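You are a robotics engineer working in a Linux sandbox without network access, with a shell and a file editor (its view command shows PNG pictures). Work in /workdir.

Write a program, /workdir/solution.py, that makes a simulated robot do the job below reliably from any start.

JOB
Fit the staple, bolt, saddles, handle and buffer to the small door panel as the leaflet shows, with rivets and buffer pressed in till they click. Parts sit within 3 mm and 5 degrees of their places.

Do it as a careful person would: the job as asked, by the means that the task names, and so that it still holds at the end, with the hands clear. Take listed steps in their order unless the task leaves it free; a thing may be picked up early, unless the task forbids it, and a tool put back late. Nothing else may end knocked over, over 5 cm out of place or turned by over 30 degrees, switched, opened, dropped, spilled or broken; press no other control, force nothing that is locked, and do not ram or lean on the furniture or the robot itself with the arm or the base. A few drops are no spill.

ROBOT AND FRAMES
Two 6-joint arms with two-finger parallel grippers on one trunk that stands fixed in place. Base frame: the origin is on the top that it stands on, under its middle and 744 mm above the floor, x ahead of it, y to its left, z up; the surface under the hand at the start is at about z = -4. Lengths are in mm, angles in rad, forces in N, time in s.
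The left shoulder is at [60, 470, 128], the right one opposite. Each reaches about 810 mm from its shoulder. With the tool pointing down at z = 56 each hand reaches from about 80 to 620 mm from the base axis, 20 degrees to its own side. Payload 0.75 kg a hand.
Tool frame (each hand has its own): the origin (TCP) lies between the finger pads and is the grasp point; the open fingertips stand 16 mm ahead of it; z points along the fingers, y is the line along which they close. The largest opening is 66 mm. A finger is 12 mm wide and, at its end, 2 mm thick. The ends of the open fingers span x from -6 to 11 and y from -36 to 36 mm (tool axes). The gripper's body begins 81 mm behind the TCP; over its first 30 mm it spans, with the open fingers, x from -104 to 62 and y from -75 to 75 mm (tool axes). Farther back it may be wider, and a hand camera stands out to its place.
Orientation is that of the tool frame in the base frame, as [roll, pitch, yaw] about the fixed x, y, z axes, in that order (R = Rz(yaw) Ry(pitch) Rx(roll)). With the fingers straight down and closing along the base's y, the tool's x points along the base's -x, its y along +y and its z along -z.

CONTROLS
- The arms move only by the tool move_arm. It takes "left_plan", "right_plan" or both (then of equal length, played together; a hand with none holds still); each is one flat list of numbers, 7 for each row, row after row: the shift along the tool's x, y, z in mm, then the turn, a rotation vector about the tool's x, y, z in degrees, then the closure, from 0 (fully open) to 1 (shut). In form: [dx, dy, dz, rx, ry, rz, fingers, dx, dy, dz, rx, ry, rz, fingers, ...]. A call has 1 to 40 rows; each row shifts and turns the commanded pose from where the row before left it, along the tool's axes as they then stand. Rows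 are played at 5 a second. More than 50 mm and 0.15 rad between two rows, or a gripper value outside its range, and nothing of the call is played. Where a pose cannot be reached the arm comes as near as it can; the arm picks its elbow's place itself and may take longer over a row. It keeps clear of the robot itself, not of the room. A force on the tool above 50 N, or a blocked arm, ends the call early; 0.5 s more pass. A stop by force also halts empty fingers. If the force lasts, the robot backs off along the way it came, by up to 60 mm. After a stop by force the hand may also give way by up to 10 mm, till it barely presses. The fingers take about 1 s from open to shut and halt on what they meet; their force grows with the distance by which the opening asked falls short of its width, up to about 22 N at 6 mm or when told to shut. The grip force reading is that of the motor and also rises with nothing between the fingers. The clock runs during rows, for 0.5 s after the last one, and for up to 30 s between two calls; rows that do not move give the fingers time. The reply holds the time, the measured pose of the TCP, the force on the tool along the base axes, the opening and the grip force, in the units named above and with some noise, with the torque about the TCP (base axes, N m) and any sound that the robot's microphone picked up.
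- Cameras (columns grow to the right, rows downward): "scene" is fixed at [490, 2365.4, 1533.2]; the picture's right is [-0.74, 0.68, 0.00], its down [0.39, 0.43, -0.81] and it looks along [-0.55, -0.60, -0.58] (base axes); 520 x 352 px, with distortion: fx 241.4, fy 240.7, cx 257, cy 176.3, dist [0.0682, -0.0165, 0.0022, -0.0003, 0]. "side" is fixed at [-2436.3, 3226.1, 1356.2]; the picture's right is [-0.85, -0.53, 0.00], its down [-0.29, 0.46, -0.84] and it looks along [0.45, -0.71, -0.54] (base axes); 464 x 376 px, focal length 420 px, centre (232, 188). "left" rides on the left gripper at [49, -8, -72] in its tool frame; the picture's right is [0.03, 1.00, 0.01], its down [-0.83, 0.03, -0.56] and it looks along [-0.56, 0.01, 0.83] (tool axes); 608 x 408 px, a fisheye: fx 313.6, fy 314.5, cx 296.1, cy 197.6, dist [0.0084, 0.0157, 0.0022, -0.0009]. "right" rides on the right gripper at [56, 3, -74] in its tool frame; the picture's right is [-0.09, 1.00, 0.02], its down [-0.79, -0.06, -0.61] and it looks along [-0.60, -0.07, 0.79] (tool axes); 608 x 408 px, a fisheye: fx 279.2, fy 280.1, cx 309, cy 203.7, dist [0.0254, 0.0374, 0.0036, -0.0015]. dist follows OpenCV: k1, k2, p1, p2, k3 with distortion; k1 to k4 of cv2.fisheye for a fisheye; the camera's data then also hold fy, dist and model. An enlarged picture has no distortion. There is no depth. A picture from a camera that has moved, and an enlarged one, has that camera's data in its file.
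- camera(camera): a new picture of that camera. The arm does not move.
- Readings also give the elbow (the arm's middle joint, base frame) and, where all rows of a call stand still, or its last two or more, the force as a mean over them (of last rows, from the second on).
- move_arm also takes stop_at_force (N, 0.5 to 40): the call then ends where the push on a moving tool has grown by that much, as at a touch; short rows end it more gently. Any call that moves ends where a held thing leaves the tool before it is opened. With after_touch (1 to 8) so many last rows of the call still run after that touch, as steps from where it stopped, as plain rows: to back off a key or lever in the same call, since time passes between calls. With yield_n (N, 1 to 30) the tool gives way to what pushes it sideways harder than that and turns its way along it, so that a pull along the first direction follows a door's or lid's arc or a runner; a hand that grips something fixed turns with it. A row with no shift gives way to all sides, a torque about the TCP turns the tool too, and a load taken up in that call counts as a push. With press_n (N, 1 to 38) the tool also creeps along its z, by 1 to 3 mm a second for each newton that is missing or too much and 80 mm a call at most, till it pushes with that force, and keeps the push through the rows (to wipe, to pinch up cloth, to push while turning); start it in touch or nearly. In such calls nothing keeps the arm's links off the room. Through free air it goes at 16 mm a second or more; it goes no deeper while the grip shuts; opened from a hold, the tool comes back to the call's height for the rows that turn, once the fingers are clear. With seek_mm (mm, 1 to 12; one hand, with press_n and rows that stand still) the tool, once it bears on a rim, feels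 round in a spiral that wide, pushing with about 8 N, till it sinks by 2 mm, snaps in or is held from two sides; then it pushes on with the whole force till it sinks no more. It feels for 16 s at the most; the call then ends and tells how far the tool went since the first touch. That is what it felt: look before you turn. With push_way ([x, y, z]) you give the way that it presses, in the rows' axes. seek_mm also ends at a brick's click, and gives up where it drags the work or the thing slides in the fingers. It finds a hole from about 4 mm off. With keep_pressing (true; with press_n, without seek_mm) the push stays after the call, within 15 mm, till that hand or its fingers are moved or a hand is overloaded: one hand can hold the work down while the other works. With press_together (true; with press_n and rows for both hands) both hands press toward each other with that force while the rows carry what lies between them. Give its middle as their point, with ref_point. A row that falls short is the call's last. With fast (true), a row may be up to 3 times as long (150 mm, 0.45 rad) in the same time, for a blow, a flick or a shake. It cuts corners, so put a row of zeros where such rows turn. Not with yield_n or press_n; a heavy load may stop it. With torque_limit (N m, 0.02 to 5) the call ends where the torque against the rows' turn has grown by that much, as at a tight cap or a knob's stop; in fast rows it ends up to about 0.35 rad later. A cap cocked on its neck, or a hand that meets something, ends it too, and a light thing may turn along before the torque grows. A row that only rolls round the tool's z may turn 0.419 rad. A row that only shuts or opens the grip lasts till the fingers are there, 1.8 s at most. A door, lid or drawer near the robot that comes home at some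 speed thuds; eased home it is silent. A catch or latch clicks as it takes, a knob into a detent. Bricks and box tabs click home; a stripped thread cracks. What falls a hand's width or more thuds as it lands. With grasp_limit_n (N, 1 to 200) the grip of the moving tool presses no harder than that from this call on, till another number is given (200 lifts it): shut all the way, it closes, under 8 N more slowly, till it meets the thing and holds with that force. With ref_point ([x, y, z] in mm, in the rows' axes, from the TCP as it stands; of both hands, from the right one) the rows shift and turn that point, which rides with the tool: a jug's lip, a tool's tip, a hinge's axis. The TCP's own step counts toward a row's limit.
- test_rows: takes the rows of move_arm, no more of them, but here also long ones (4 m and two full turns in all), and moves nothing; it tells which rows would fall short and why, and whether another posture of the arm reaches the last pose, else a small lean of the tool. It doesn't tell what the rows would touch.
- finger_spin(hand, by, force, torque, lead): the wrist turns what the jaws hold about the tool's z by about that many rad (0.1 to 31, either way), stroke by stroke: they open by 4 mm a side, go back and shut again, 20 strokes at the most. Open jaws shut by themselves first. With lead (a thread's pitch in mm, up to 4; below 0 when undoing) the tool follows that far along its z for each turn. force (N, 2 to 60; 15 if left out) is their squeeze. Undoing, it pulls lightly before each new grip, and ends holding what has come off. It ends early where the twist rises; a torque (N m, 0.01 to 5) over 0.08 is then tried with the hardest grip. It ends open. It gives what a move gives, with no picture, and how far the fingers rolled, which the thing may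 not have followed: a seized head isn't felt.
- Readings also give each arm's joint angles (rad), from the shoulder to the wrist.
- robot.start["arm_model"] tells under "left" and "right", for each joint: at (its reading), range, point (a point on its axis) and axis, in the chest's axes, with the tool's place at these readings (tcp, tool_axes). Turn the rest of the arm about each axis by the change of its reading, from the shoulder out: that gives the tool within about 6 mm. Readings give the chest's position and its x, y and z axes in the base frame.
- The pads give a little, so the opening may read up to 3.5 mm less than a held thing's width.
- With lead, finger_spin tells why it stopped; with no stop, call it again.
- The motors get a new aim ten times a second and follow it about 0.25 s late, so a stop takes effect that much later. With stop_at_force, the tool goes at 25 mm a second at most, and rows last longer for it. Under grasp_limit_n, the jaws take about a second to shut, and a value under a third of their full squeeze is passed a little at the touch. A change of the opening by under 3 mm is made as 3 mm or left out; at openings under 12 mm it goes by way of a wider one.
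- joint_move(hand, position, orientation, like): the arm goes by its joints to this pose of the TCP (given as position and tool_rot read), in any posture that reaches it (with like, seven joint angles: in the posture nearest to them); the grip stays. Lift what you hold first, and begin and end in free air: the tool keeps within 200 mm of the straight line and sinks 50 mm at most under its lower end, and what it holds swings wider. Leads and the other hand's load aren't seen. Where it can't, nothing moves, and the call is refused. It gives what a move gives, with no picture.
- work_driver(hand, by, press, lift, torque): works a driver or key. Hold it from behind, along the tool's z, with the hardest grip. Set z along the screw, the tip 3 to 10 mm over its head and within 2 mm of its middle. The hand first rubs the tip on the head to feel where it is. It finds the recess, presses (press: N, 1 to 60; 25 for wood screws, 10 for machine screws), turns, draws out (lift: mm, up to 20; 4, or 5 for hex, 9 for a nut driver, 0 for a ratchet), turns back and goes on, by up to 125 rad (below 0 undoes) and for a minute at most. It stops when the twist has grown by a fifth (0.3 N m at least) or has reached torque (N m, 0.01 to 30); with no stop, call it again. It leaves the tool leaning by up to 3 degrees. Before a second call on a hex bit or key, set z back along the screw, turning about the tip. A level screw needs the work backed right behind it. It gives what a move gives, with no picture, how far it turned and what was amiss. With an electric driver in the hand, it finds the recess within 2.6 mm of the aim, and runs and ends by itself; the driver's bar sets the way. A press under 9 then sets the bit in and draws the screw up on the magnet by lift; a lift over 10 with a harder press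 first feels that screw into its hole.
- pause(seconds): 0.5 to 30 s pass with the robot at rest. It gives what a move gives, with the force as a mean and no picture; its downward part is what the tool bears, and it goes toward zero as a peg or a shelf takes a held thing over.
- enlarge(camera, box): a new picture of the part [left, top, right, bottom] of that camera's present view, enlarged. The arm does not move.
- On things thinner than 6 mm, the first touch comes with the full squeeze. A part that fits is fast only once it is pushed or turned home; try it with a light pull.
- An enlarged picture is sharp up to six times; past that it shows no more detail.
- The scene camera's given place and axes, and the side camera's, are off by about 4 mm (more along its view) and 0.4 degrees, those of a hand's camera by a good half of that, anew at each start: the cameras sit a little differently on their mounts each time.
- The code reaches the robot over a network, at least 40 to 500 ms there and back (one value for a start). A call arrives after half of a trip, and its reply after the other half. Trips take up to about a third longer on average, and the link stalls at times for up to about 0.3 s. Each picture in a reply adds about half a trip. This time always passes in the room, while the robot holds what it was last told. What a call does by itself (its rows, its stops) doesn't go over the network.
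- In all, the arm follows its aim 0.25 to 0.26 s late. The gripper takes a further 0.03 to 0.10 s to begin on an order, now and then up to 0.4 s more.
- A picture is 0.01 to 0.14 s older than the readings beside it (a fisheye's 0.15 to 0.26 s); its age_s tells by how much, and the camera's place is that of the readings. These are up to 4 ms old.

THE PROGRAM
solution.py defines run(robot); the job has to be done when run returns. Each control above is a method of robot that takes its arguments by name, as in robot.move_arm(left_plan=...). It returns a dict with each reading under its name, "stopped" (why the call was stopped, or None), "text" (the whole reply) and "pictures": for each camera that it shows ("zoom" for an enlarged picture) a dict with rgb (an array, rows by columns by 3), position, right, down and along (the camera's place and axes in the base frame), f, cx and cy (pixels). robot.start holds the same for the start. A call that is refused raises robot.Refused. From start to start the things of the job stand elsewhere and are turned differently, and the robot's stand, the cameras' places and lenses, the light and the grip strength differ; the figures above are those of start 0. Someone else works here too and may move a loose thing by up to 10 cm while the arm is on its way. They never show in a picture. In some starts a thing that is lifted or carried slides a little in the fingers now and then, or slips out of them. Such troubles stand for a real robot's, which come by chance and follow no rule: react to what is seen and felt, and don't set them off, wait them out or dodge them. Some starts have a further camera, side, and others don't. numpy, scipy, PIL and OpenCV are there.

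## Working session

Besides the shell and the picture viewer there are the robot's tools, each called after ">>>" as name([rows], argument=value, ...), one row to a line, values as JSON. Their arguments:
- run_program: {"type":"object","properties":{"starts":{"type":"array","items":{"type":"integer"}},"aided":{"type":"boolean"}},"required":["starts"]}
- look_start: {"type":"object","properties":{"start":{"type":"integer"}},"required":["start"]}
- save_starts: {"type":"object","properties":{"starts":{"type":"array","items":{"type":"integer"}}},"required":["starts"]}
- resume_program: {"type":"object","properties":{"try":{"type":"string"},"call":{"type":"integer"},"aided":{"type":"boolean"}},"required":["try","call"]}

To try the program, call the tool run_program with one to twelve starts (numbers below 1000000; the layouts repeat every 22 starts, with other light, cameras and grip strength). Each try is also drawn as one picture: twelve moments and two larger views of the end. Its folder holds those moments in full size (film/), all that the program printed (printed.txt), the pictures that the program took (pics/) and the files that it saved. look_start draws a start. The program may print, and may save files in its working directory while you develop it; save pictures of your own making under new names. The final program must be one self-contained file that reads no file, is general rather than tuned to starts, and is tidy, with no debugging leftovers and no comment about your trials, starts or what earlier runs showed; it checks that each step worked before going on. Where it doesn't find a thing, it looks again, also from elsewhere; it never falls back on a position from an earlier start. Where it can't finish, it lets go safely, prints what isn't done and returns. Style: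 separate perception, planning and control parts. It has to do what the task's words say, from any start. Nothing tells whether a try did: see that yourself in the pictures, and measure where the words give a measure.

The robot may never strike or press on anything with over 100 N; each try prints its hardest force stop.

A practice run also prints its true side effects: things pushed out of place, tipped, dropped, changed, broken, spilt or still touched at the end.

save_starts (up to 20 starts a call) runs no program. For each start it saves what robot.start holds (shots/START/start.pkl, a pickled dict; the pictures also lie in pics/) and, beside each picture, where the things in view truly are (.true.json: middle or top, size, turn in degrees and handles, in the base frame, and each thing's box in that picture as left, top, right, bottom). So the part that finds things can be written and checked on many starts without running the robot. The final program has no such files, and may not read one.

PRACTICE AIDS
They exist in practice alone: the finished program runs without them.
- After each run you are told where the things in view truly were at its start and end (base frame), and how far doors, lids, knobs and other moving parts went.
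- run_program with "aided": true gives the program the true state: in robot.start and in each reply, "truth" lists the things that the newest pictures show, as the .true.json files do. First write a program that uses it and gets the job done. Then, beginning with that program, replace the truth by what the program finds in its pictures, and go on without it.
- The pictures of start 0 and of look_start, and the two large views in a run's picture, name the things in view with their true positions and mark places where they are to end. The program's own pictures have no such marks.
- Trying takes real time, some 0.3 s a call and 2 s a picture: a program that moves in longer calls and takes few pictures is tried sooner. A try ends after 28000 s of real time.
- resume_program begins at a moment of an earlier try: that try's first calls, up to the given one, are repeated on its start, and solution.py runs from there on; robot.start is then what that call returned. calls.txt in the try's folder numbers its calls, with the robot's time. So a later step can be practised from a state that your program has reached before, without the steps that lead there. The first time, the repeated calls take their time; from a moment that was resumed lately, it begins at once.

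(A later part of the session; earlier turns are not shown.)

View /tmp/m.png

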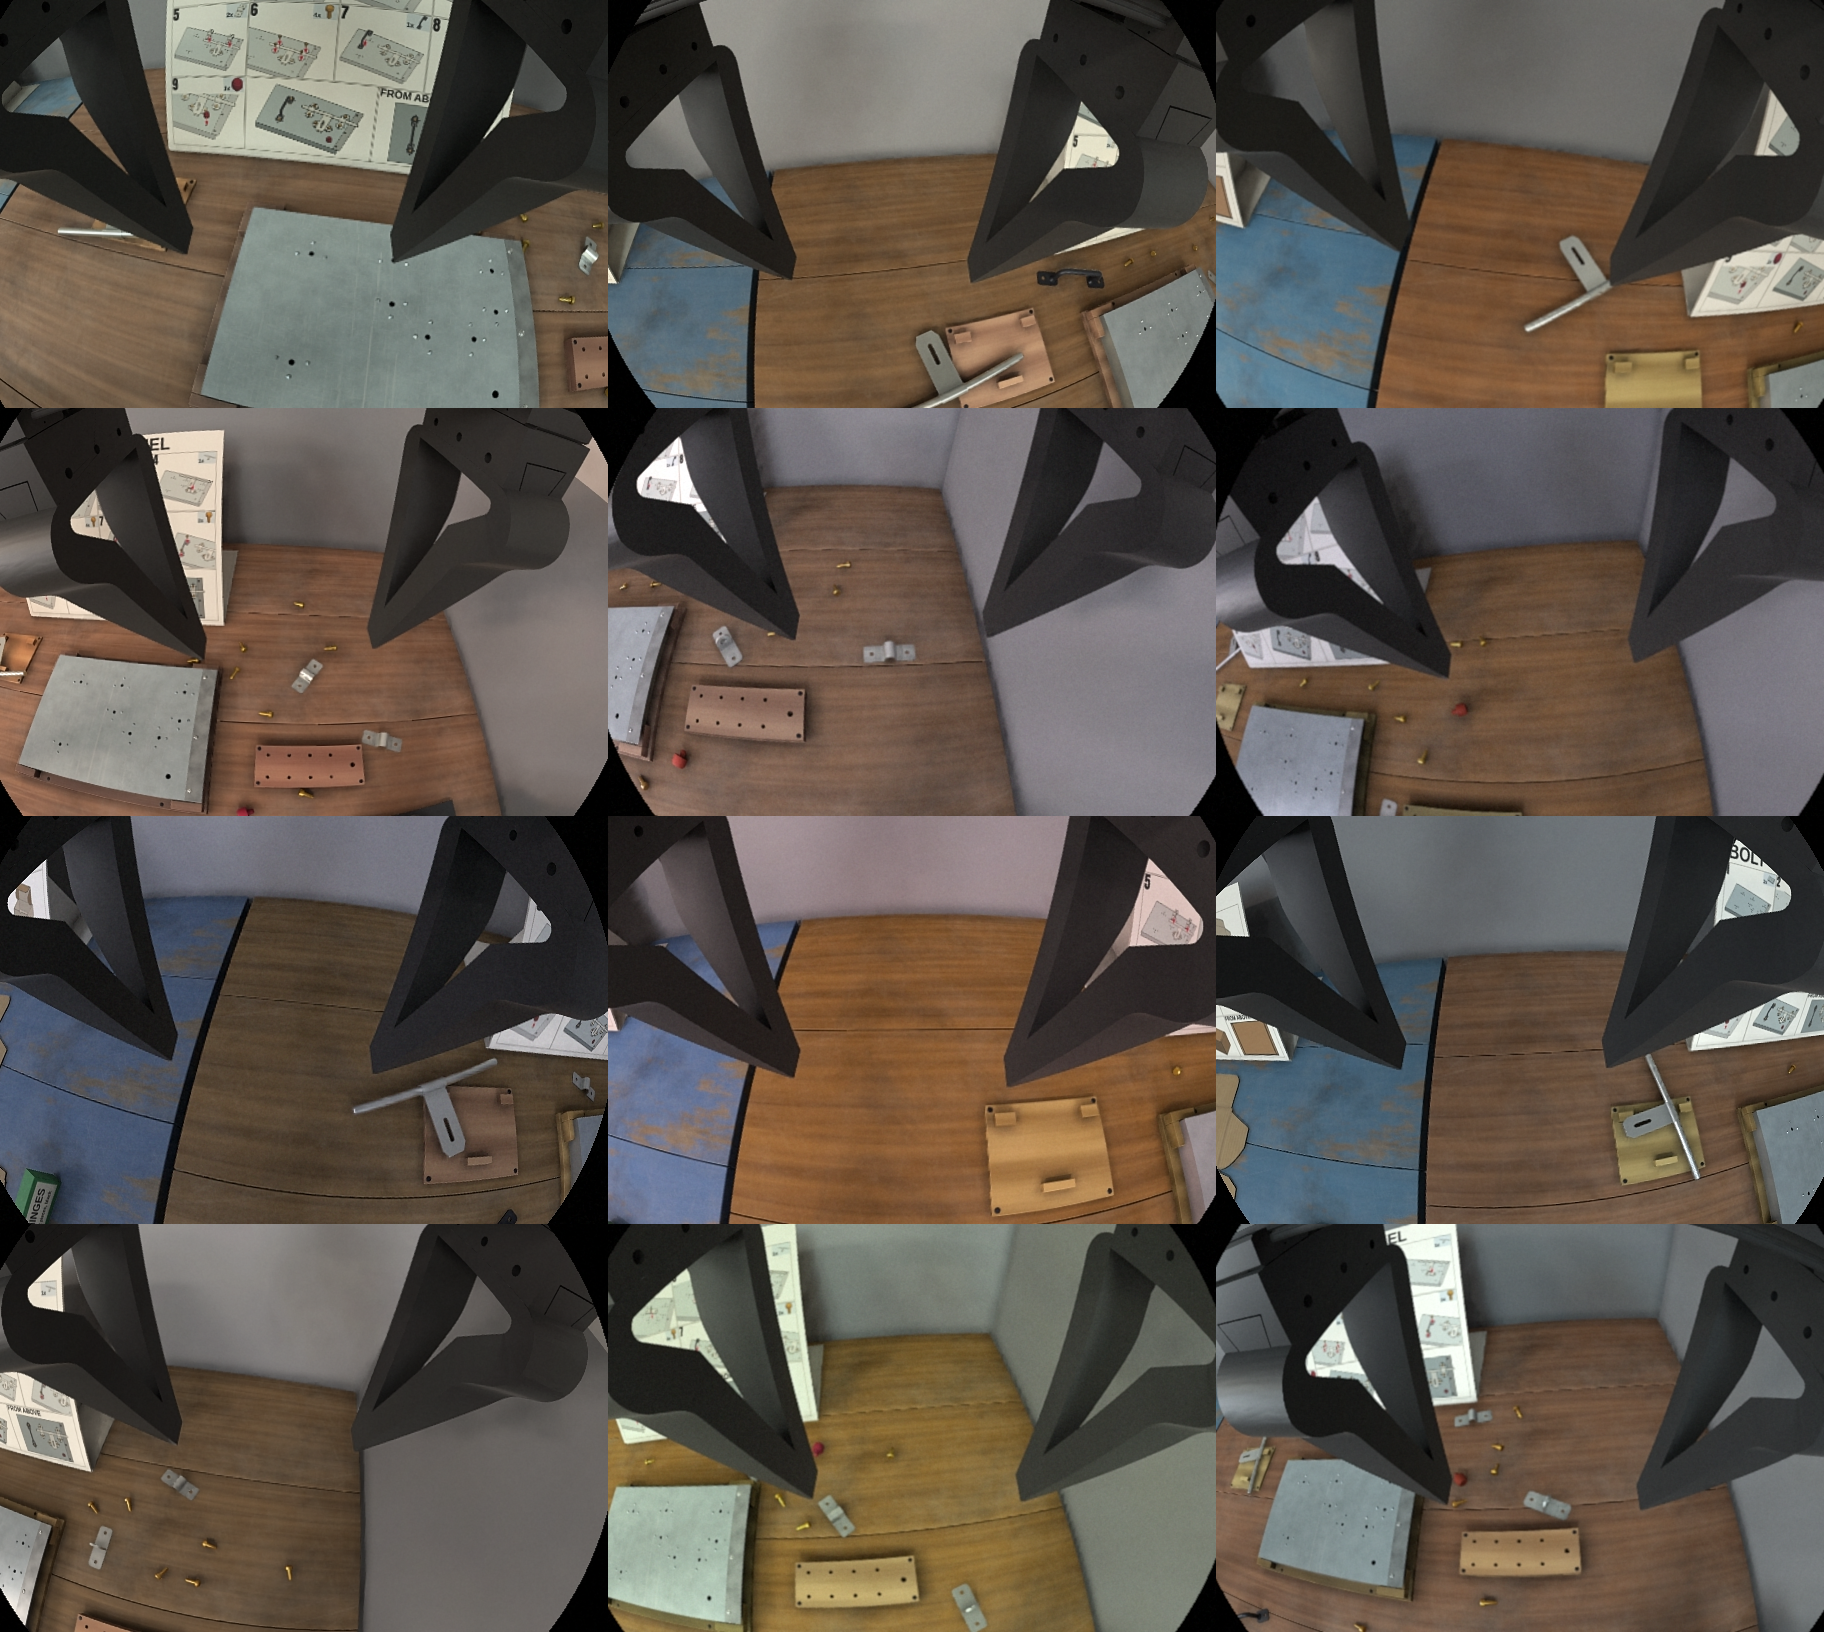

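```bash
cd /workdir && cat > solution.py <<'E'
import numpy as np, time, os, sys
from scipy.spatial.transform import Rotation as Rot
def show(tag,r):
    print('##',tag, 'pics',list(r.get('pictures',{})))
    print(r['text'])
    print([k for k in r if k not in ('text',)])
def run(robot):
    print(os.getcwd(), sys.version, os.cpu_count())
    print([a for a in dir(robot) if not a.startswith('_')])
    print(robot.start.get('truth'))
    t=time.time()
    r=robot.move_arm(left_plan=[0,0,-20,0,0,0,0]*5); show('up',r); print(time.time()-t); t=time.time()
    r=robot.move_arm(left_plan=[0,0,0,0,0,0,0]*2); show('still',r); print(time.time()-t); t=time.time()
    r=robot.move_arm(left_plan=[0,0,0,0,-5,0,0]*6); show('pitch',r); print(time.time()-t); t=time.time()
    r=robot.camera(camera='left'); show('cam',r); print(time.time()-t); t=time.time()
    r=robot.enlarge(camera='left',box=[170,50,430,300]); show('enl',r); print(time.time()-t); t=time.time()
    print({a:(b if a!='rgb' else b.shape) for a,b in r['pictures']['zoom'].items()})
    r=robot.test_rows(left_plan=[0,0,0,0,-5,0,0]*6); print(r)
    r=robot.move_arm(left_plan=[0,0,0,0,-5,0,0]*5); show('pitch',r); print(time.time()-t); t=time.time()
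    r=robot.camera(camera='left')
    for b in ([120,0,300,150],[300,0,480,150]):
        r=robot.enlarge(camera='left',box=b)
    r=robot.move_arm(left_plan=[0,0,0,0,5,0,0]*5)
    r=robot.camera(camera='left')
    for b in ([100,0,300,150],[300,0,500,150]):
        r=robot.enlarge(camera='left',box=b)
    print({a:(b if a!='rgb' else b.shape) for a,b in r['pictures']['zoom'].items()})
    print(r.get('truth'))
    r=robot.pause(seconds=0.5); show('pause',r)
E
```

```text
(no output)
```

>>> run_program(starts=[0], aided=true)

```text
start 0: the program ran to its end; ended at 11 s after 15 calls; force stops 0; side effects: none; picture: runs/002_start0/film.png
truly, at the start (base frame, mm): wide-footed staple middle [24.0, -176.0, 8.0], turned -69.0 degrees; heavy hasp bolt middle [416.0, 237.0, 14.0], turned 94.0 degrees; bolt saddle middle [279.0, -486.0, 2.0], turned -23.0 degrees; bolt saddle middle [398.0, -383.0, 2.0], turned -130.0 degrees; pull handle middle [100.0, 195.0, 13.0], turned 59.0 degrees; brass rivet middle [428.0, -196.0, 0.0], turned 35.0 degrees; brass rivet middle [454.0, -277.0, 0.0], turned -32.0 degrees; brass rivet middle [215.0, -363.0, 0.0], turned -117.0 degrees; brass rivet middle [405.0, -266.0, 0.0], turned 146.0 degrees; brass rivet middle [336.0, -314.0, 0.0], turned 22.0 degrees; brass rivet middle [446.0, -428.0, 0.0], turned 90.0 degrees; brass rivet middle [139.0, -81.0, 0.0], turned -55.0 degrees; rubber buffer middle [195.0, -282.0, 4.0], turned 107.0 degrees; small door panel middle [315.0, -86.0, 15.0], turned -94.0 degrees; door leaflet middle [617.0, -23.0, 139.0], turned -94.0 degrees
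truly, at the end (base frame, mm): wide-footed staple middle [24.0, -176.0, 8.0], turned -69.0 degrees; heavy hasp bolt middle [416.0, 237.0, 14.0], turned 94.0 degrees; bolt saddle middle [279.0, -486.0, 2.0], turned -23.0 degrees; bolt saddle middle [398.0, -383.0, 2.0], turned -130.0 degrees; pull handle middle [100.0, 195.0, 13.0], turned 59.0 degrees; brass rivet middle [428.0, -196.0, 0.0], turned 35.0 degrees; brass rivet middle [454.0, -277.0, 0.0], turned -32.0 degrees; brass rivet middle [215.0, -363.0, 0.0], turned -117.0 degrees; brass rivet middle [405.0, -266.0, 0.0], turned 146.0 degrees; brass rivet middle [545.0, -381.0, 0.0], turned 59.0 degrees; brass rivet middle [336.0, -314.0, 0.0], turned 22.0 degrees; brass rivet middle [446.0, -428.0, 0.0], turned 90.0 degrees; brass rivet middle [139.0, -81.0, 0.0], turned -55.0 degrees; rubber buffer middle [195.0, -282.0, 4.0], turned 107.0 degrees; small door panel middle [315.0, -86.0, 15.0], turned -94.0 degrees; door leaflet middle [617.0, -23.0, 139.0], turned -94.0 degrees
 'yaw': -32.0, 'tilt': 79, 'foot_top_z': [-9.0, 8.0]}, {'name': 'brass rivet', 'centre': [215.0, -363.0, 0.0], 'size': [11.0, 11.0, 21.0], 'yaw': -117.0, 'tilt': 79, 'foot_top_z': [-7.0, 7.0]}, {'name': 'brass rivet', 'centre': [405.0, -266.0, 0.0], 'size': [11.0, 11.0, 21.0], 'yaw': 146.0, 'tilt': 79, 'foot_top_z': [-7.0, 7.0]}, {'name': 'brass rivet', 'centre': [545.0, -381.0, 0.0], 'size': [11.0, 11.0, 21.0], 'yaw': 59.0, 'tilt': 79, 'foot_top_z': [-7.0, 7.0]}, {'name': 'brass rivet', 'centre': [336.0, -314.0, 0.0], 'size': [11.0, 11.0, 21.0], 'yaw': 22.0, 'tilt': 79, 'foot_top_z': [-9.0, 8.0]}, {'name': 'brass rivet', 'centre': [446.0, -428.0, 0.0], 'size': [11.0, 11.0, 21.0], 'yaw': 90.0, 'tilt': 79, 'foot_top_z': [-7.0, 7.0]}, {'name':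 'brass rivet', 'centre': [139.0, -81.0, 0.0], 'size': [11.0, 11.0, 21.0], 'yaw': -55.0, 'tilt': 79, 'foot_top_z': [-7.0, 7.0]}, {'name': 'rubber buffer', 'centre': [195.0, -282.0, 4.0], 'size': [17.0, 17.0, 21.0], 'yaw': 107.0, 'tilt': 90, 'foot_top_z': [-4.0, 13.0]}, {'name': 'small door panel', 'centre': [315.0, -86.0, 15.0], 'size': [299.0, 191.0, 23.0], 'yaw': -94.0, 'tilt': 0, 'foot_top_z': [3.0, 26.0]}, {'name': 'door leaflet', 'centre': [617.0, -23.0, 139.0], 'size': [453.0, 208.0, 286.0], 'yaw': -94.0, 'tilt': 0, 'foot_top_z': [-4.0, 282.0]}]
## pause pics []
t: 10.9
left_position: [286.1, -3.1, 227.3]
left_tool_rot: [3.131, 0.52, 3.131]
left_contact_force: [-1.2, 3.5, -1.6]
left_mean force: [-1.07, 3.81, -1.52]
left_ft_torque: [-0.11, -0.11, -0.04]
left_width: 66.1
left_grasp_force: 0.0
left_joint angles: [1.311, 0.489, 0.0, 0.965, -0.503, 1.552, 1.276]
left_elbow: [109.9, 283.1, 365.0]
right_position: [265.6, -322.9, 330.4]
right_tool_rot: [-3.137, -0.009, -3.138]
right_contact_force: [-1.0, -0.4, 0.2]
right_mean force: [-0.7, -0.62, -0.68]
right_ft_torque: [0.02, -0.03, -0.04]
right_width: 66.1
right_grasp_force: 0.0
right_joint angles: [0.621, -0.29, 0.0, 1.529, 0.0, 1.913, 0.618]
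right_elbow: [37.0, -487.0, 433.0]
chest position: [0.0, 0.1, 128.0]
chest axes: [[1.0, 0.0, 0.0], [0.0, 1.0, 0.0], [0.0, 0.0, 1.0]]
['stopped', 't', 'left_position', 'left_tool_rot', 'left_contact_force', 'left_mean force', 'left_ft_torque', 'left_width', 'left_grasp_force', 'left_joint angles', 'left_elbow', 'right_position', 'right_tool_rot', 'right_contact_force', 'right_mean force', 'right_ft_torque', 'right_width', 'right_grasp_force', 'right_joint angles', 'right_elbow', 'chest position', 'chest axes', 'truth', 'pictures']
```

```bash
cd /workdir && ls -R runs | head -80; cut -c1-400 runs/002_start0/printed.txt | grep -v '^right_\|^chest' ; cat runs/002_start0/calls.txt
```

```text
runs:
002_start0

runs/002_start0:
calls.txt
film
film.png
pics
printed.txt
solution.py

runs/002_start0/film:
00_0s.png
01_0s.png
02_0s.png
03_7s.png
04_7s.png
05_7s.png
06_7s.png
07_7s.png
08_7s.png
09_11s.png
10_11s.png
11_11s.png

runs/002_start0/pics:
000_left.json
000_left.png
000_right.json
000_right.png
000_scene.json
000_scene.png
000_side.json
000_side.png
004_left.json
004_left.png
005_zoom.json
005_zoom.png
009_left.json
009_left.png
010_zoom.json
010_zoom.png
011_zoom.json
011_zoom.png
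013_left.json
013_left.png
014_zoom.json
014_zoom.png
015_zoom.json
015_zoom.png
/workdir/runs/002_start0 3.13.15 (main, Aug  5 2026, 12:25:43) [GCC 15.3.0] 2
['Refused', 'start']
[{'name': 'wide-footed staple', 'centre': [24.0, -176.0, 8.0], 'size': [63.0, 23.0, 25.0], 'yaw': -69.0, 'tilt': 0, 'foot_top_z': [-4.0, 21.0]}, {'name': 'heavy hasp bolt', 'centre': [416.0, 237.0, 14.0], 'size': [191.0, 83.0, 12.0], 'yaw': 94.0, 'tilt': 12, 'foot_top_z': [-3.0, 32.0]}, {'name': 'bolt saddle', 'centre': [279.0, -486.0, 2.0], 'size': [21.0, 63.0, 13.0], 'yaw': -23.0, 'tilt': 0, 'fo
## up pics []
t: 0.9
left_position: [288.1, -4.7, 215.3]
left_tool_rot: [3.11, -0.014, 3.136]
left_contact_force: [0.3, -1.3, 0.2]
left_ft_torque: [-0.03, 0.06, -0.02]
left_width: 66.1
left_grasp_force: 0.0
left_joint angles: [1.122, 0.852, 0.0, 0.257, 0.0, 2.068, 1.115]
left_elbow: [174.9, 230.9, 281.1]
left hand out of reach, approached as far as the arm can: row 1 (row 1: the arm is stretched; short by 18.0 mm and 0.0 rad)
left joints allow a turn about the tool's z of: [4.014, -1.92]
['stopped', 't', 'left_position', 'left_tool_rot', 'left_contact_force', 'left_ft_torque', 'left_width', 'left_grasp_force', 'left_joint angles', 'left_elbow', 'left hand out of reach, approached as far as the arm can', 'right_position', 'right_tool_rot', 'right_contact_force', 'right_ft_torque', 'right_width', 'right_grasp_force', 'right_joint angles', 'right_elbow', "left joints allow a turn abo
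0.4110407829284668
## still pics []
t: 2.2
left_position: [288.1, -4.7, 215.3]
left_tool_rot: [3.11, -0.014, 3.136]
left_contact_force: [0.2, -0.2, -0.1]
left_mean force: [0.43, -0.29, -1.18]
left_ft_torque: [-0.03, -0.04, -0.04]
left_width: 66.1
left_grasp_force: 0.1
left_joint angles: [1.122, 0.852, 0.0, 0.257, 0.0, 2.066, 1.115]
left_elbow: [174.9, 230.9, 281.1]
left joints allow a turn about the tool's z of: [4.014, -1.92]
['stopped', 't', 'left_position', 'left_tool_rot', 'left_contact_force', 'left_mean force', 'left_ft_torque', 'left_width', 'left_grasp_force', 'left_joint angles', 'left_elbow', 'right_position', 'right_tool_rot', 'right_contact_force', 'right_mean force', 'right_ft_torque', 'right_width', 'right_grasp_force', 'right_joint angles', 'right_elbow', "left joints allow a turn about the tool's z of", 
0.45600199699401855
## pitch pics []
t: 4.0
left_position: [286.3, -5.2, 216.1]
left_tool_rot: [3.105, 0.503, 3.114]
left_contact_force: [1.7, -5.6, 1.4]
left_ft_torque: [0.01, 0.11, 0.0]
left_width: 66.1
left_grasp_force: 0.0
left_joint angles: [1.306, 0.511, 0.0, 0.956, -0.49, 1.557, 1.264]
left_elbow: [112.2, 278.0, 361.0]
left joints allow a turn about the tool's z of: [4.189, -1.745]
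['stopped', 't', 'left_position', 'left_tool_rot', 'left_contact_force', 'left_ft_torque', 'left_width', 'left_grasp_force', 'left_joint angles', 'left_elbow', 'right_position', 'right_tool_rot', 'right_contact_force', 'right_ft_torque', 'right_width', 'right_grasp_force', 'right_joint angles', 'right_elbow', "left joints allow a turn about the tool's z of", 'chest position', 'chest axes', 'truth'
0.756467342376709
## cam pics ['left']
taken
['stopped', 'taken', 'truth', 'pictures']
0.9597618579864502
## enl pics ['zoom']
2.04 times; it has an f, cx and cy of its own
['stopped', '2.04 times; it has an f, cx and cy of its own', 'truth', 'pictures']
0.6240823268890381
{'position': array([208.8, -14. , 254.7]), 'right': array([-0.0104,  0.9999,  0.0101]), 'down': array([ 0.4559, -0.0042,  0.89  ]), 'along': array([ 0.89  ,  0.0139, -0.4559]), 'f': 639.5, 'cx': 293.6, 'cy': 361.7, 'age_s': 0.225, 'rgb': (608, 608, 3)}
{'stopped': None, 'text': 'every row is in reach', 'every row is in reach': '', 'truth': [{'name': 'wide-footed staple', 'centre': [24.0, -176.0, 8.0], 'size': [63.0, 23.0, 25.0], 'yaw': -69.0, 'tilt': 0, 'foot_top_z': [-4.0, 21.0]}, {'name': 'heavy hasp bolt', 'centre': [416.0, 237.0, 14.0], 'size': [191.0, 83.0, 12.0], 'yaw': 94.0, 'tilt': 12, 'foot_top_z': [-3.0, 32.0]}, {'name': 'bolt saddle',
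## pitch pics []
t: 6.5
left_position: [286.7, -4.6, 216.6]
left_tool_rot: [3.082, 0.946, 3.094]
left_contact_force: [0.8, -4.4, 0.0]
left_ft_torque: [0.06, 0.03, 0.08]
left_width: 66.1
left_grasp_force: 0.1
left_joint angles: [1.436, 0.456, 0.0, 1.243, -0.958, 1.408, 1.567]
left_elbow: [84.9, 286.2, 371.2]
left joints allow a turn about the tool's z of: [4.538, -1.396]
['stopped', 't', 'left_position', 'left_tool_rot', 'left_contact_force', 'left_ft_torque', 'left_width', 'left_grasp_force', 'left_joint angles', 'left_elbow', 'right_position', 'right_tool_rot', 'right_contact_force', 'right_ft_torque', 'right_width', 'right_grasp_force', 'right_joint angles', 'right_elbow', "left joints allow a turn about the tool's z of", 'chest position', 'chest axes', 'truth'
0.9545607566833496
{'position': array([207.6, -11.8, 264.9]), 'right': array([-0.0157,  0.9998, -0.0128]), 'down': array([0.442 , 0.0185, 0.8968]), 'along': array([ 0.8968,  0.0085, -0.4422]), 'f': 696.5, 'cx': -8.9, 'cy': 654.9, 'age_s': 0.231, 'rgb': (608, 608, 3)}
[{'name': 'wide-footed staple', 'centre': [24.0, -176.0, 8.0], 'size': [63.0, 23.0, 25.0], 'yaw': -69.0, 'tilt': 0, 'foot_top_z': [-4.0, 21.0]}, {'name': 'heavy hasp bolt', 'centre': [416.0, 237.0, 14.0], 'size': [191.0, 83.0, 12.0], 'yaw': 94.0, 'tilt': 12, 'foot_top_z': [-3.0, 32.0]}, {'name': 'bolt saddle', 'centre': [279.0, -486.0, 2.0], 'size': [21.0, 63.0, 13.0], 'yaw': -23.0, 'tilt': 0, 'fo
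## pause pics []
t: 10.9
left_position: [286.1, -3.1, 227.3]
left_tool_rot: [3.131, 0.52, 3.131]
left_contact_force: [-1.2, 3.5, -1.6]
left_mean force: [-1.07, 3.81, -1.52]
left_ft_torque: [-0.11, -0.11, -0.04]
left_width: 66.1
left_grasp_force: 0.0
left_joint angles: [1.311, 0.489, 0.0, 0.965, -0.503, 1.552, 1.276]
left_elbow: [109.9, 283.1, 365.0]
['stopped', 't', 'left_position', 'left_tool_rot', 'left_contact_force', 'left_mean force', 'left_ft_torque', 'left_width', 'left_grasp_force', 'left_joint angles', 'left_elbow', 'right_position', 'right_tool_rot', 'right_contact_force', 'right_mean force', 'right_ft_torque', 'right_width', 'right_grasp_force', 'right_joint angles', 'right_elbow', 'chest position', 'chest axes', 'truth', 'pictures
1 0.9 s move_arm
2 2.2 s move_arm
3 4.0 s move_arm
4 4.2 s camera
5 4.5 s enlarge
6 4.7 s test_rows
7 6.5 s move_arm
8 6.7 s camera
9 6.9 s enlarge
10 7.2 s enlarge
11 8.9 s move_arm
12 9.0 s camera
13 9.3 s enlarge
14 9.5 s enlarge
15 10.9 s pause
```

View /workdir/runs/002_start0/film.png

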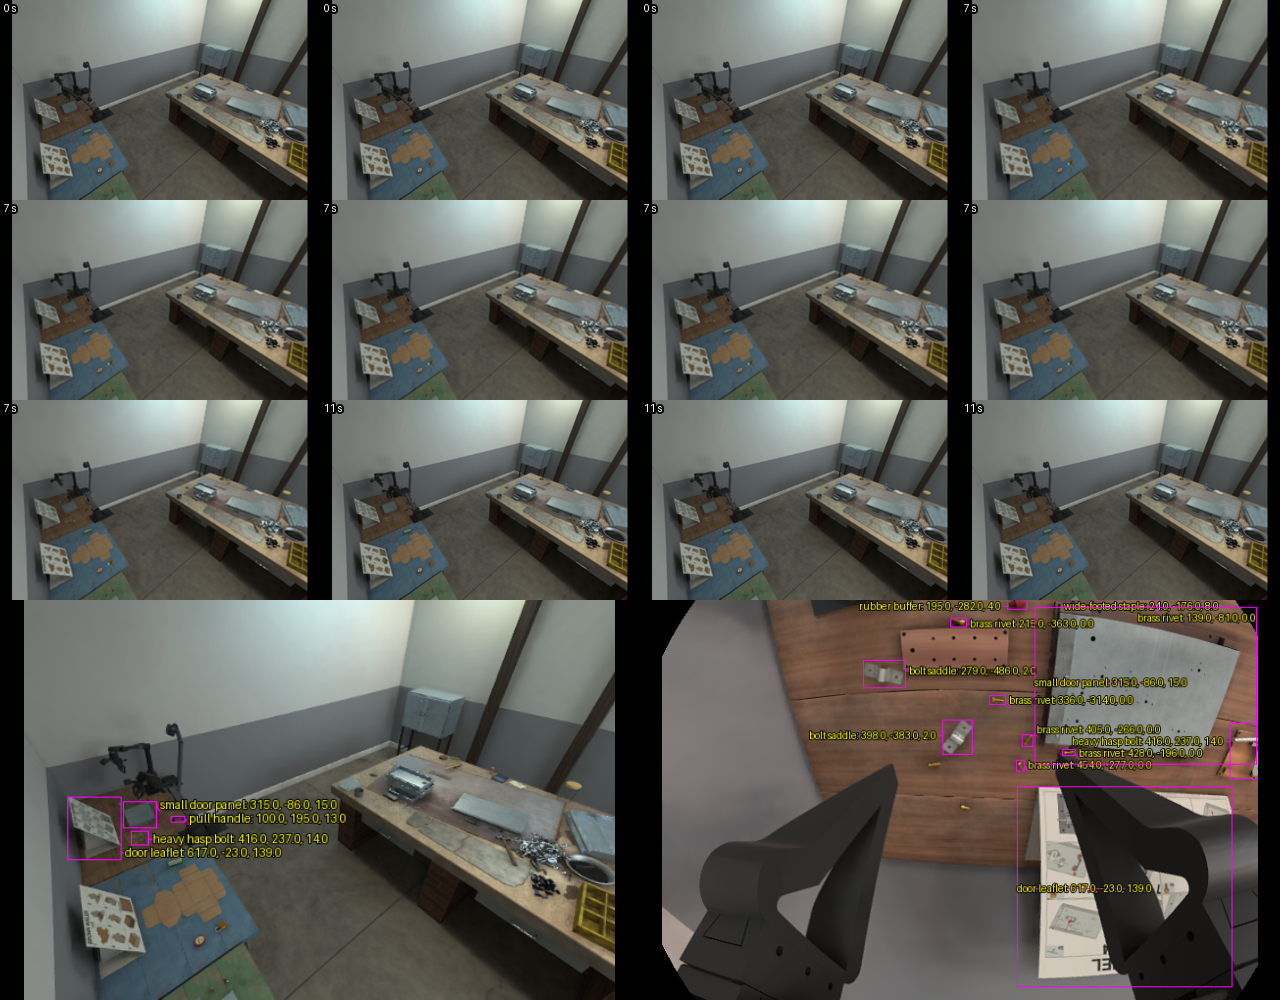

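```bash
mkdir -p /workdir/tools && cd /workdir && cat > tools/mont.py <<'E'
#!/usr/bin/env python3
"""montage: mont.py out cols [-r] [-s scale] files..."""
import sys
from PIL import Image, ImageDraw
a=sys.argv[1:]
out=a.pop(0); cols=int(a.pop(0)); rot=False; sc=1
while a[0].startswith('-'):
    o=a.pop(0)
    if o=='-r': rot=True
    if o=='-s': sc=float(a.pop(0))
ims=[]
for f in a:
    im=Image.open(f).convert('RGB')
    if rot: im=im.rotate(180)
    if sc!=1: im=im.resize((int(im.width*sc),int(im.height*sc)),Image.LANCZOS)
    ImageDraw.Draw(im).text((3,3),'/'.join(f.replace('/pics','').split('/')[-2:]),fill=(255,255,0))
    ims.append(im)
w=max(i.width for i in ims); h=max(i.height for i in ims)
W=Image.new('RGB',(w*min(cols,len(ims)),h*((len(ims)+cols-1)//cols)))
for k,im in enumerate(ims): W.paste(im,((k%cols)*w,(k//cols)*h))
W.save(out)
E
chmod +x tools/mont.py; P=runs/002_start0/pics; tools/mont.py /tmp/m.png 3 -r $P/004_left.png $P/005_zoom.png $P/009_left.png $P/011_zoom.png $P/010_zoom.png $P/014_zoom.png
```

```text
(no output)
```

View /tmp/m.png

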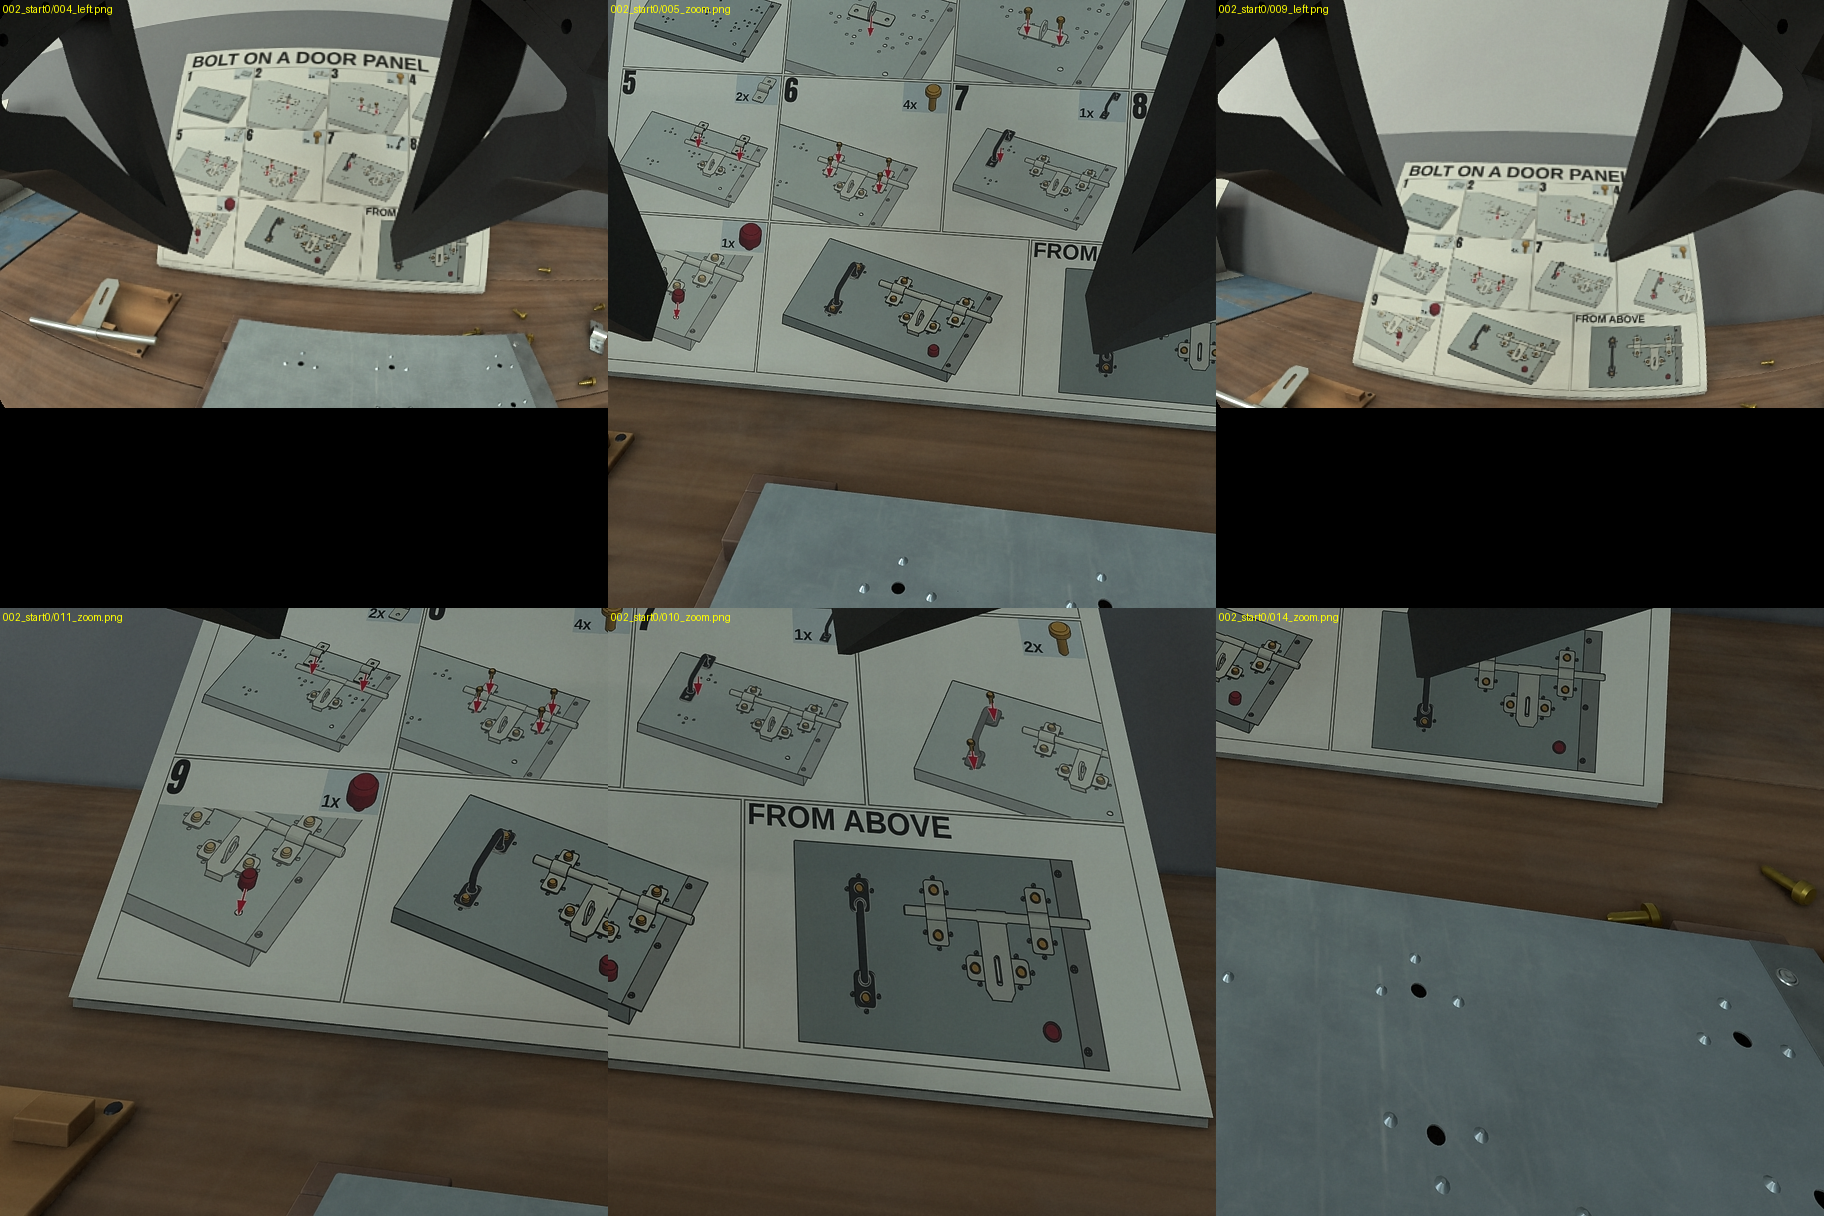

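```bash
mkdir -p /workdir/dev && cd /workdir && cat > dev/base0.py <<'E'
import numpy as np, pickle, time
from scipy.spatial.transform import Rotation as Rot
UPPER, FORE, HAND, BEND = 305.85, 300.0, 199.7, 0.196
SIGN={'left':-1.0,'right':1.0}
SH={'left':np.array([60,470,128.]),'right':np.array([60,-470,128.])}
LO=np.array([-3.054,-1.815,0.035,-3.054,-1.8326,-3.054]); HI=np.array([3.054,1.2217,3.1067,3.054,2.199,3.054])
def rx(a): c,s=np.cos(a),np.sin(a); return np.array([[1,0,0],[0,c,-s],[0,s,c]])
def ry(a): c,s=np.cos(a),np.sin(a); return np.array([[c,0,s],[0,1,0],[-s,0,c]])
def rz(a): c,s=np.cos(a),np.sin(a); return np.array([[c,-s,0],[s,c,0],[0,0,1]])
def pose(R,p): T=np.eye(4); T[:3,:3]=R; T[:3,3]=p; return T
def inv(T): return pose(T[:3,:3].T,-T[:3,:3].T@T[:3,3])
def fk(side,q):
    s=SIGN[side]; A=rz(s*q[0]); B=A@ry(q[1]+q[2]); R=B@rz(s*q[3])@ry(q[4])@rz(s*q[5])
    return pose(R,SH[side]+UPPER*(A@ry(q[1]+BEND))[:,2]+FORE*B[:,2]+HAND*R[:,2])
def ik(side,T):
    s=SIGN[side]; w=T[:3,3]-HAND*T[:3,2]-SH[side]; d=np.linalg.norm(w)
    c=(d*d-UPPER**2-FORE**2)/(2*UPPER*FORE)
    if abs(c)>1: return None
    e=np.arccos(c); h=np.arctan2(w[1],w[0])
    a=np.arctan2(np.hypot(w[0],w[1]),w[2])-np.arctan2(FORE*np.sin(e),UPPER+FORE*np.cos(e))
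    M=(rz(h)@ry(a+e)).T@T[:3,:3]
    return np.array([s*h,a-BEND,e+BEND,s*np.arctan2(M[1,2],M[0,2]),np.arccos(np.clip(M[2,2],-1,1)),s*np.arctan2(M[2,1],-M[2,0])])
def down(p,yaw=0,pitch=0,roll=0):
    return pose(rz(np.radians(yaw))@ry(np.pi-np.radians(pitch))@rx(np.radians(roll)),p)
def read_pose(r,side): return pose(Rot.from_euler('xyz',r[side+'_tool_rot']).as_matrix(),r[side+'_position'])
def read_q(r,side): return np.delete(r[side+'_joint angles'],2)
class Rig:
    def __init__(s,robot):
        s.robot=robot; s.last=robot.start; s.log=[]
        s.cmd={a:read_pose(robot.start,a) for a in SIGN}; s.grip={a:0. for a in SIGN}
        s.n=0
    def call(s,name,**k):
        r=getattr(s.robot,name)(**k); s.n+=1
        if 'left_position' in r: s.last=r
        e={a:b for a,b in r.items() if a!='pictures'}
        e['pictures']={c:{a:b for a,b in p.items() if a!='rgb'} for c,p in r.get('pictures',{}).items()}
        s.log.append(dict(n=s.n,name=name,args=k,reply=e,cmd={a:b.copy() for a,b in s.cmd.items()},last={a:b for a,b in s.last.items() if a not in('pictures','truth')}))
        if r['stopped'] or 'reach' in r['text']: print(s.n,name,r['stopped'],[l for l in r['text'].split('\n') if 'reach' in l])
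        return r
    def rows(s,side,Ts):
        out=[]; C=s.cmd[side]
        for T in Ts:
            D=inv(C)@T; out+=list(D[:3,3])+list(np.degrees(Rot.from_matrix(D[:3,:3]).as_rotvec()))+[s.grip[side]]; C=T
        s.cmd[side]=C
        return [float(x) for x in out]
    def goto(s,side,T,hold=2,**k):
        q0=ik(side,s.cmd[side]); q1=ik(side,T)
        if q1 is None or (q1<LO+.03).any() or (q1>HI-.03).any() or q1[2]<0.4: print('unreachable',T[:3,3]); return None
        if q0 is None: q0=read_q(s.last,side)
        n=1
        while True:
            Ts=[fk(side,q0+(q1-q0)*(i+1)/n) for i in range(n)]
            ok=True; C=s.cmd[side]
            for U in Ts:
                D=inv(C)@U; C=U
                if np.linalg.norm(D[:3,3])>35 or Rot.from_matrix(D[:3,:3]).magnitude()>0.14: ok=False
            if ok: break
            n+=1
        Ts+=[Ts[-1]]*hold
        for i in range(0,len(Ts),40):
            r=s.call('move_arm',**{side+'_plan':s.rows(side,Ts[i:i+40])},**k)
        return r
    def fingers(s,side,c,n=4,**k):
        s.grip[side]=c
        return s.call('move_arm',**{side+'_plan':s.rows(side,[s.cmd[side]]*n)},**k)
    def save(s): pickle.dump(dict(log=s.log,start={a:b for a,b in s.robot.start.items() if a!='pictures'}),open('log.pkl','wb'))
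E
cat > solution.py <<'E'
import sys; sys.path.insert(0,'/workdir/dev')
from base0 import *
def run(robot):
    g=Rig(robot); rng=np.random.default_rng(1); t0=time.time()
    try:
        g.goto('left',down([280,380,220]))
        c=np.array([315,-100,24.])
        for side in ('right','left'):
            n=0
            while n<36:
                yaw=rng.uniform(-100,100)+SIGN[side]*40; pitch=rng.uniform(-35,20); roll=rng.uniform(-20,20)
                T=down([0,0,0],yaw,pitch,roll); d=rng.uniform(190,300)
                look=T[:3,:3]@np.array([-np.sin(.3),0,np.cos(.3)])
                T[:3,3]=c+rng.normal(0,15,3)*[1,1,0]-d*look-T[:3,:3]@np.array([52,0,-73])
                q=ik(side,T)
                if q is None or (q<LO+.1).any() or (q>HI-.1).any() or q[2]<0.5 or T[2,3]<80 or T[0,3]>380 or q[4]<.3: continue
                g.goto(side,T,hold=3); n+=1
                g.call('camera',camera=side)
                g.call('enlarge',camera=side,box=[140,0,470,330])
            g.goto(side,down([260,-SIGN[side]*200,200]))
            g.goto(side,down([280,-SIGN[side]*420,220]))
            print(side,time.time()-t0)
    finally: g.save()
E
```

```text
(no output)
```

>>> run_program(starts=[0])

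```text
start 0: the program ran to its end; ended at 284 s after 221 calls; force stops 0; side effects: none; picture: runs/003_start0/film.png
truly, at the start (base frame, mm): wide-footed staple middle [24.0, -176.0, 8.0], turned -69.0 degrees; heavy hasp bolt middle [416.0, 237.0, 14.0], turned 94.0 degrees; bolt saddle middle [279.0, -486.0, 2.0], turned -23.0 degrees; bolt saddle middle [398.0, -383.0, 2.0], turned -130.0 degrees; pull handle middle [100.0, 195.0, 13.0], turned 59.0 degrees; brass rivet middle [428.0, -196.0, 0.0], turned 35.0 degrees; brass rivet middle [454.0, -277.0, 0.0], turned -32.0 degrees; brass rivet middle [215.0, -363.0, 0.0], turned -117.0 degrees; brass rivet middle [405.0, -266.0, 0.0], turned 146.0 degrees; brass rivet middle [336.0, -314.0, 0.0], turned 22.0 degrees; brass rivet middle [446.0, -428.0, 0.0], turned 90.0 degrees; brass rivet middle [139.0, -81.0, 0.0], turned -55.0 degrees; rubber buffer middle [195.0, -282.0, 4.0], turned 107.0 degrees; small door panel middle [315.0, -86.0, 15.0], turned -94.0 degrees; door leaflet middle [617.0, -23.0, 139.0], turned -94.0 degrees
truly, at the end (base frame, mm): heavy hasp bolt middle [416.0, 237.0, 14.0], turned 94.0 degrees; bolt saddle middle [279.0, -486.0, 2.0], turned -23.0 degrees; bolt saddle middle [398.0, -383.0, 2.0], turned -130.0 degrees; pull handle middle [100.0, 195.0, 13.0], turned 59.0 degrees; brass rivet middle [428.0, -196.0, 0.0], turned 35.0 degrees; brass rivet middle [454.0, -277.0, 0.0], turned -32.0 degrees; brass rivet middle [215.0, -363.0, 0.0], turned -117.0 degrees; brass rivet middle [405.0, -266.0, 0.0], turned 146.0 degrees; brass rivet middle [545.0, -381.0, 0.0], turned 59.0 degrees; brass rivet middle [336.0, -314.0, 0.0], turned 22.0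 degrees; brass rivet middle [446.0, -428.0, 0.0], turned 90.0 degrees; brass rivet middle [139.0, -81.0, 0.0], turned -55.0 degrees; rubber buffer middle [195.0, -282.0, 4.0], turned 107.0 degrees; hinge carton middle [297.0, 674.0, 4.0], turned -14.0 degrees; small door panel middle [315.0, -86.0, 15.0], turned -94.0 degrees; brown mailer right inner wall middle [259.0, 803.0, -3.0], turned to 0.0 degrees (shut 90.0, open 0.0)
truly, parts that move: brown mailer right inner wall turns from 90 (shut) to 0 (open) degrees: 0 at the start, 0 to 0 on the way, 0 at the end
right 104.14960193634033
left 204.12437438964844
```

```bash
cd /workdir && P=runs/003_start0/pics; tools/mont.py /tmp/m.png 3 -r $P/004_zoom.png $P/007_zoom.png $P/010_zoom.png $P/120_zoom.png $P/123_zoom.png $P/126_zoom.png; cat $P/003_right.json $P/004_zoom.json $P/119_left.json $P/120_zoom.json; df -h . | tail -1
```

```text
/dev/vda        252G  1.5G   80G   2% /Traceback (most recent call last):
  File "/workdir/tools/mont.py", line 13, in <module>
    im=Image.open(f).convert('RGB')
       ~~~~~~~~~~^^^
    fp = builtins.open(filename, "rb")
FileNotFoundError: [Errno 2] No such file or directory: 'runs/003_start0/pics/004_zoom.png'
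cat: runs/003_start0/pics/003_right.json: No such file or directory
cat: runs/003_start0/pics/004_zoom.json: No such file or directory
cat: runs/003_start0/pics/119_left.json: No such file or directory
cat: runs/003_start0/pics/120_zoom.json: No such file or directory
```

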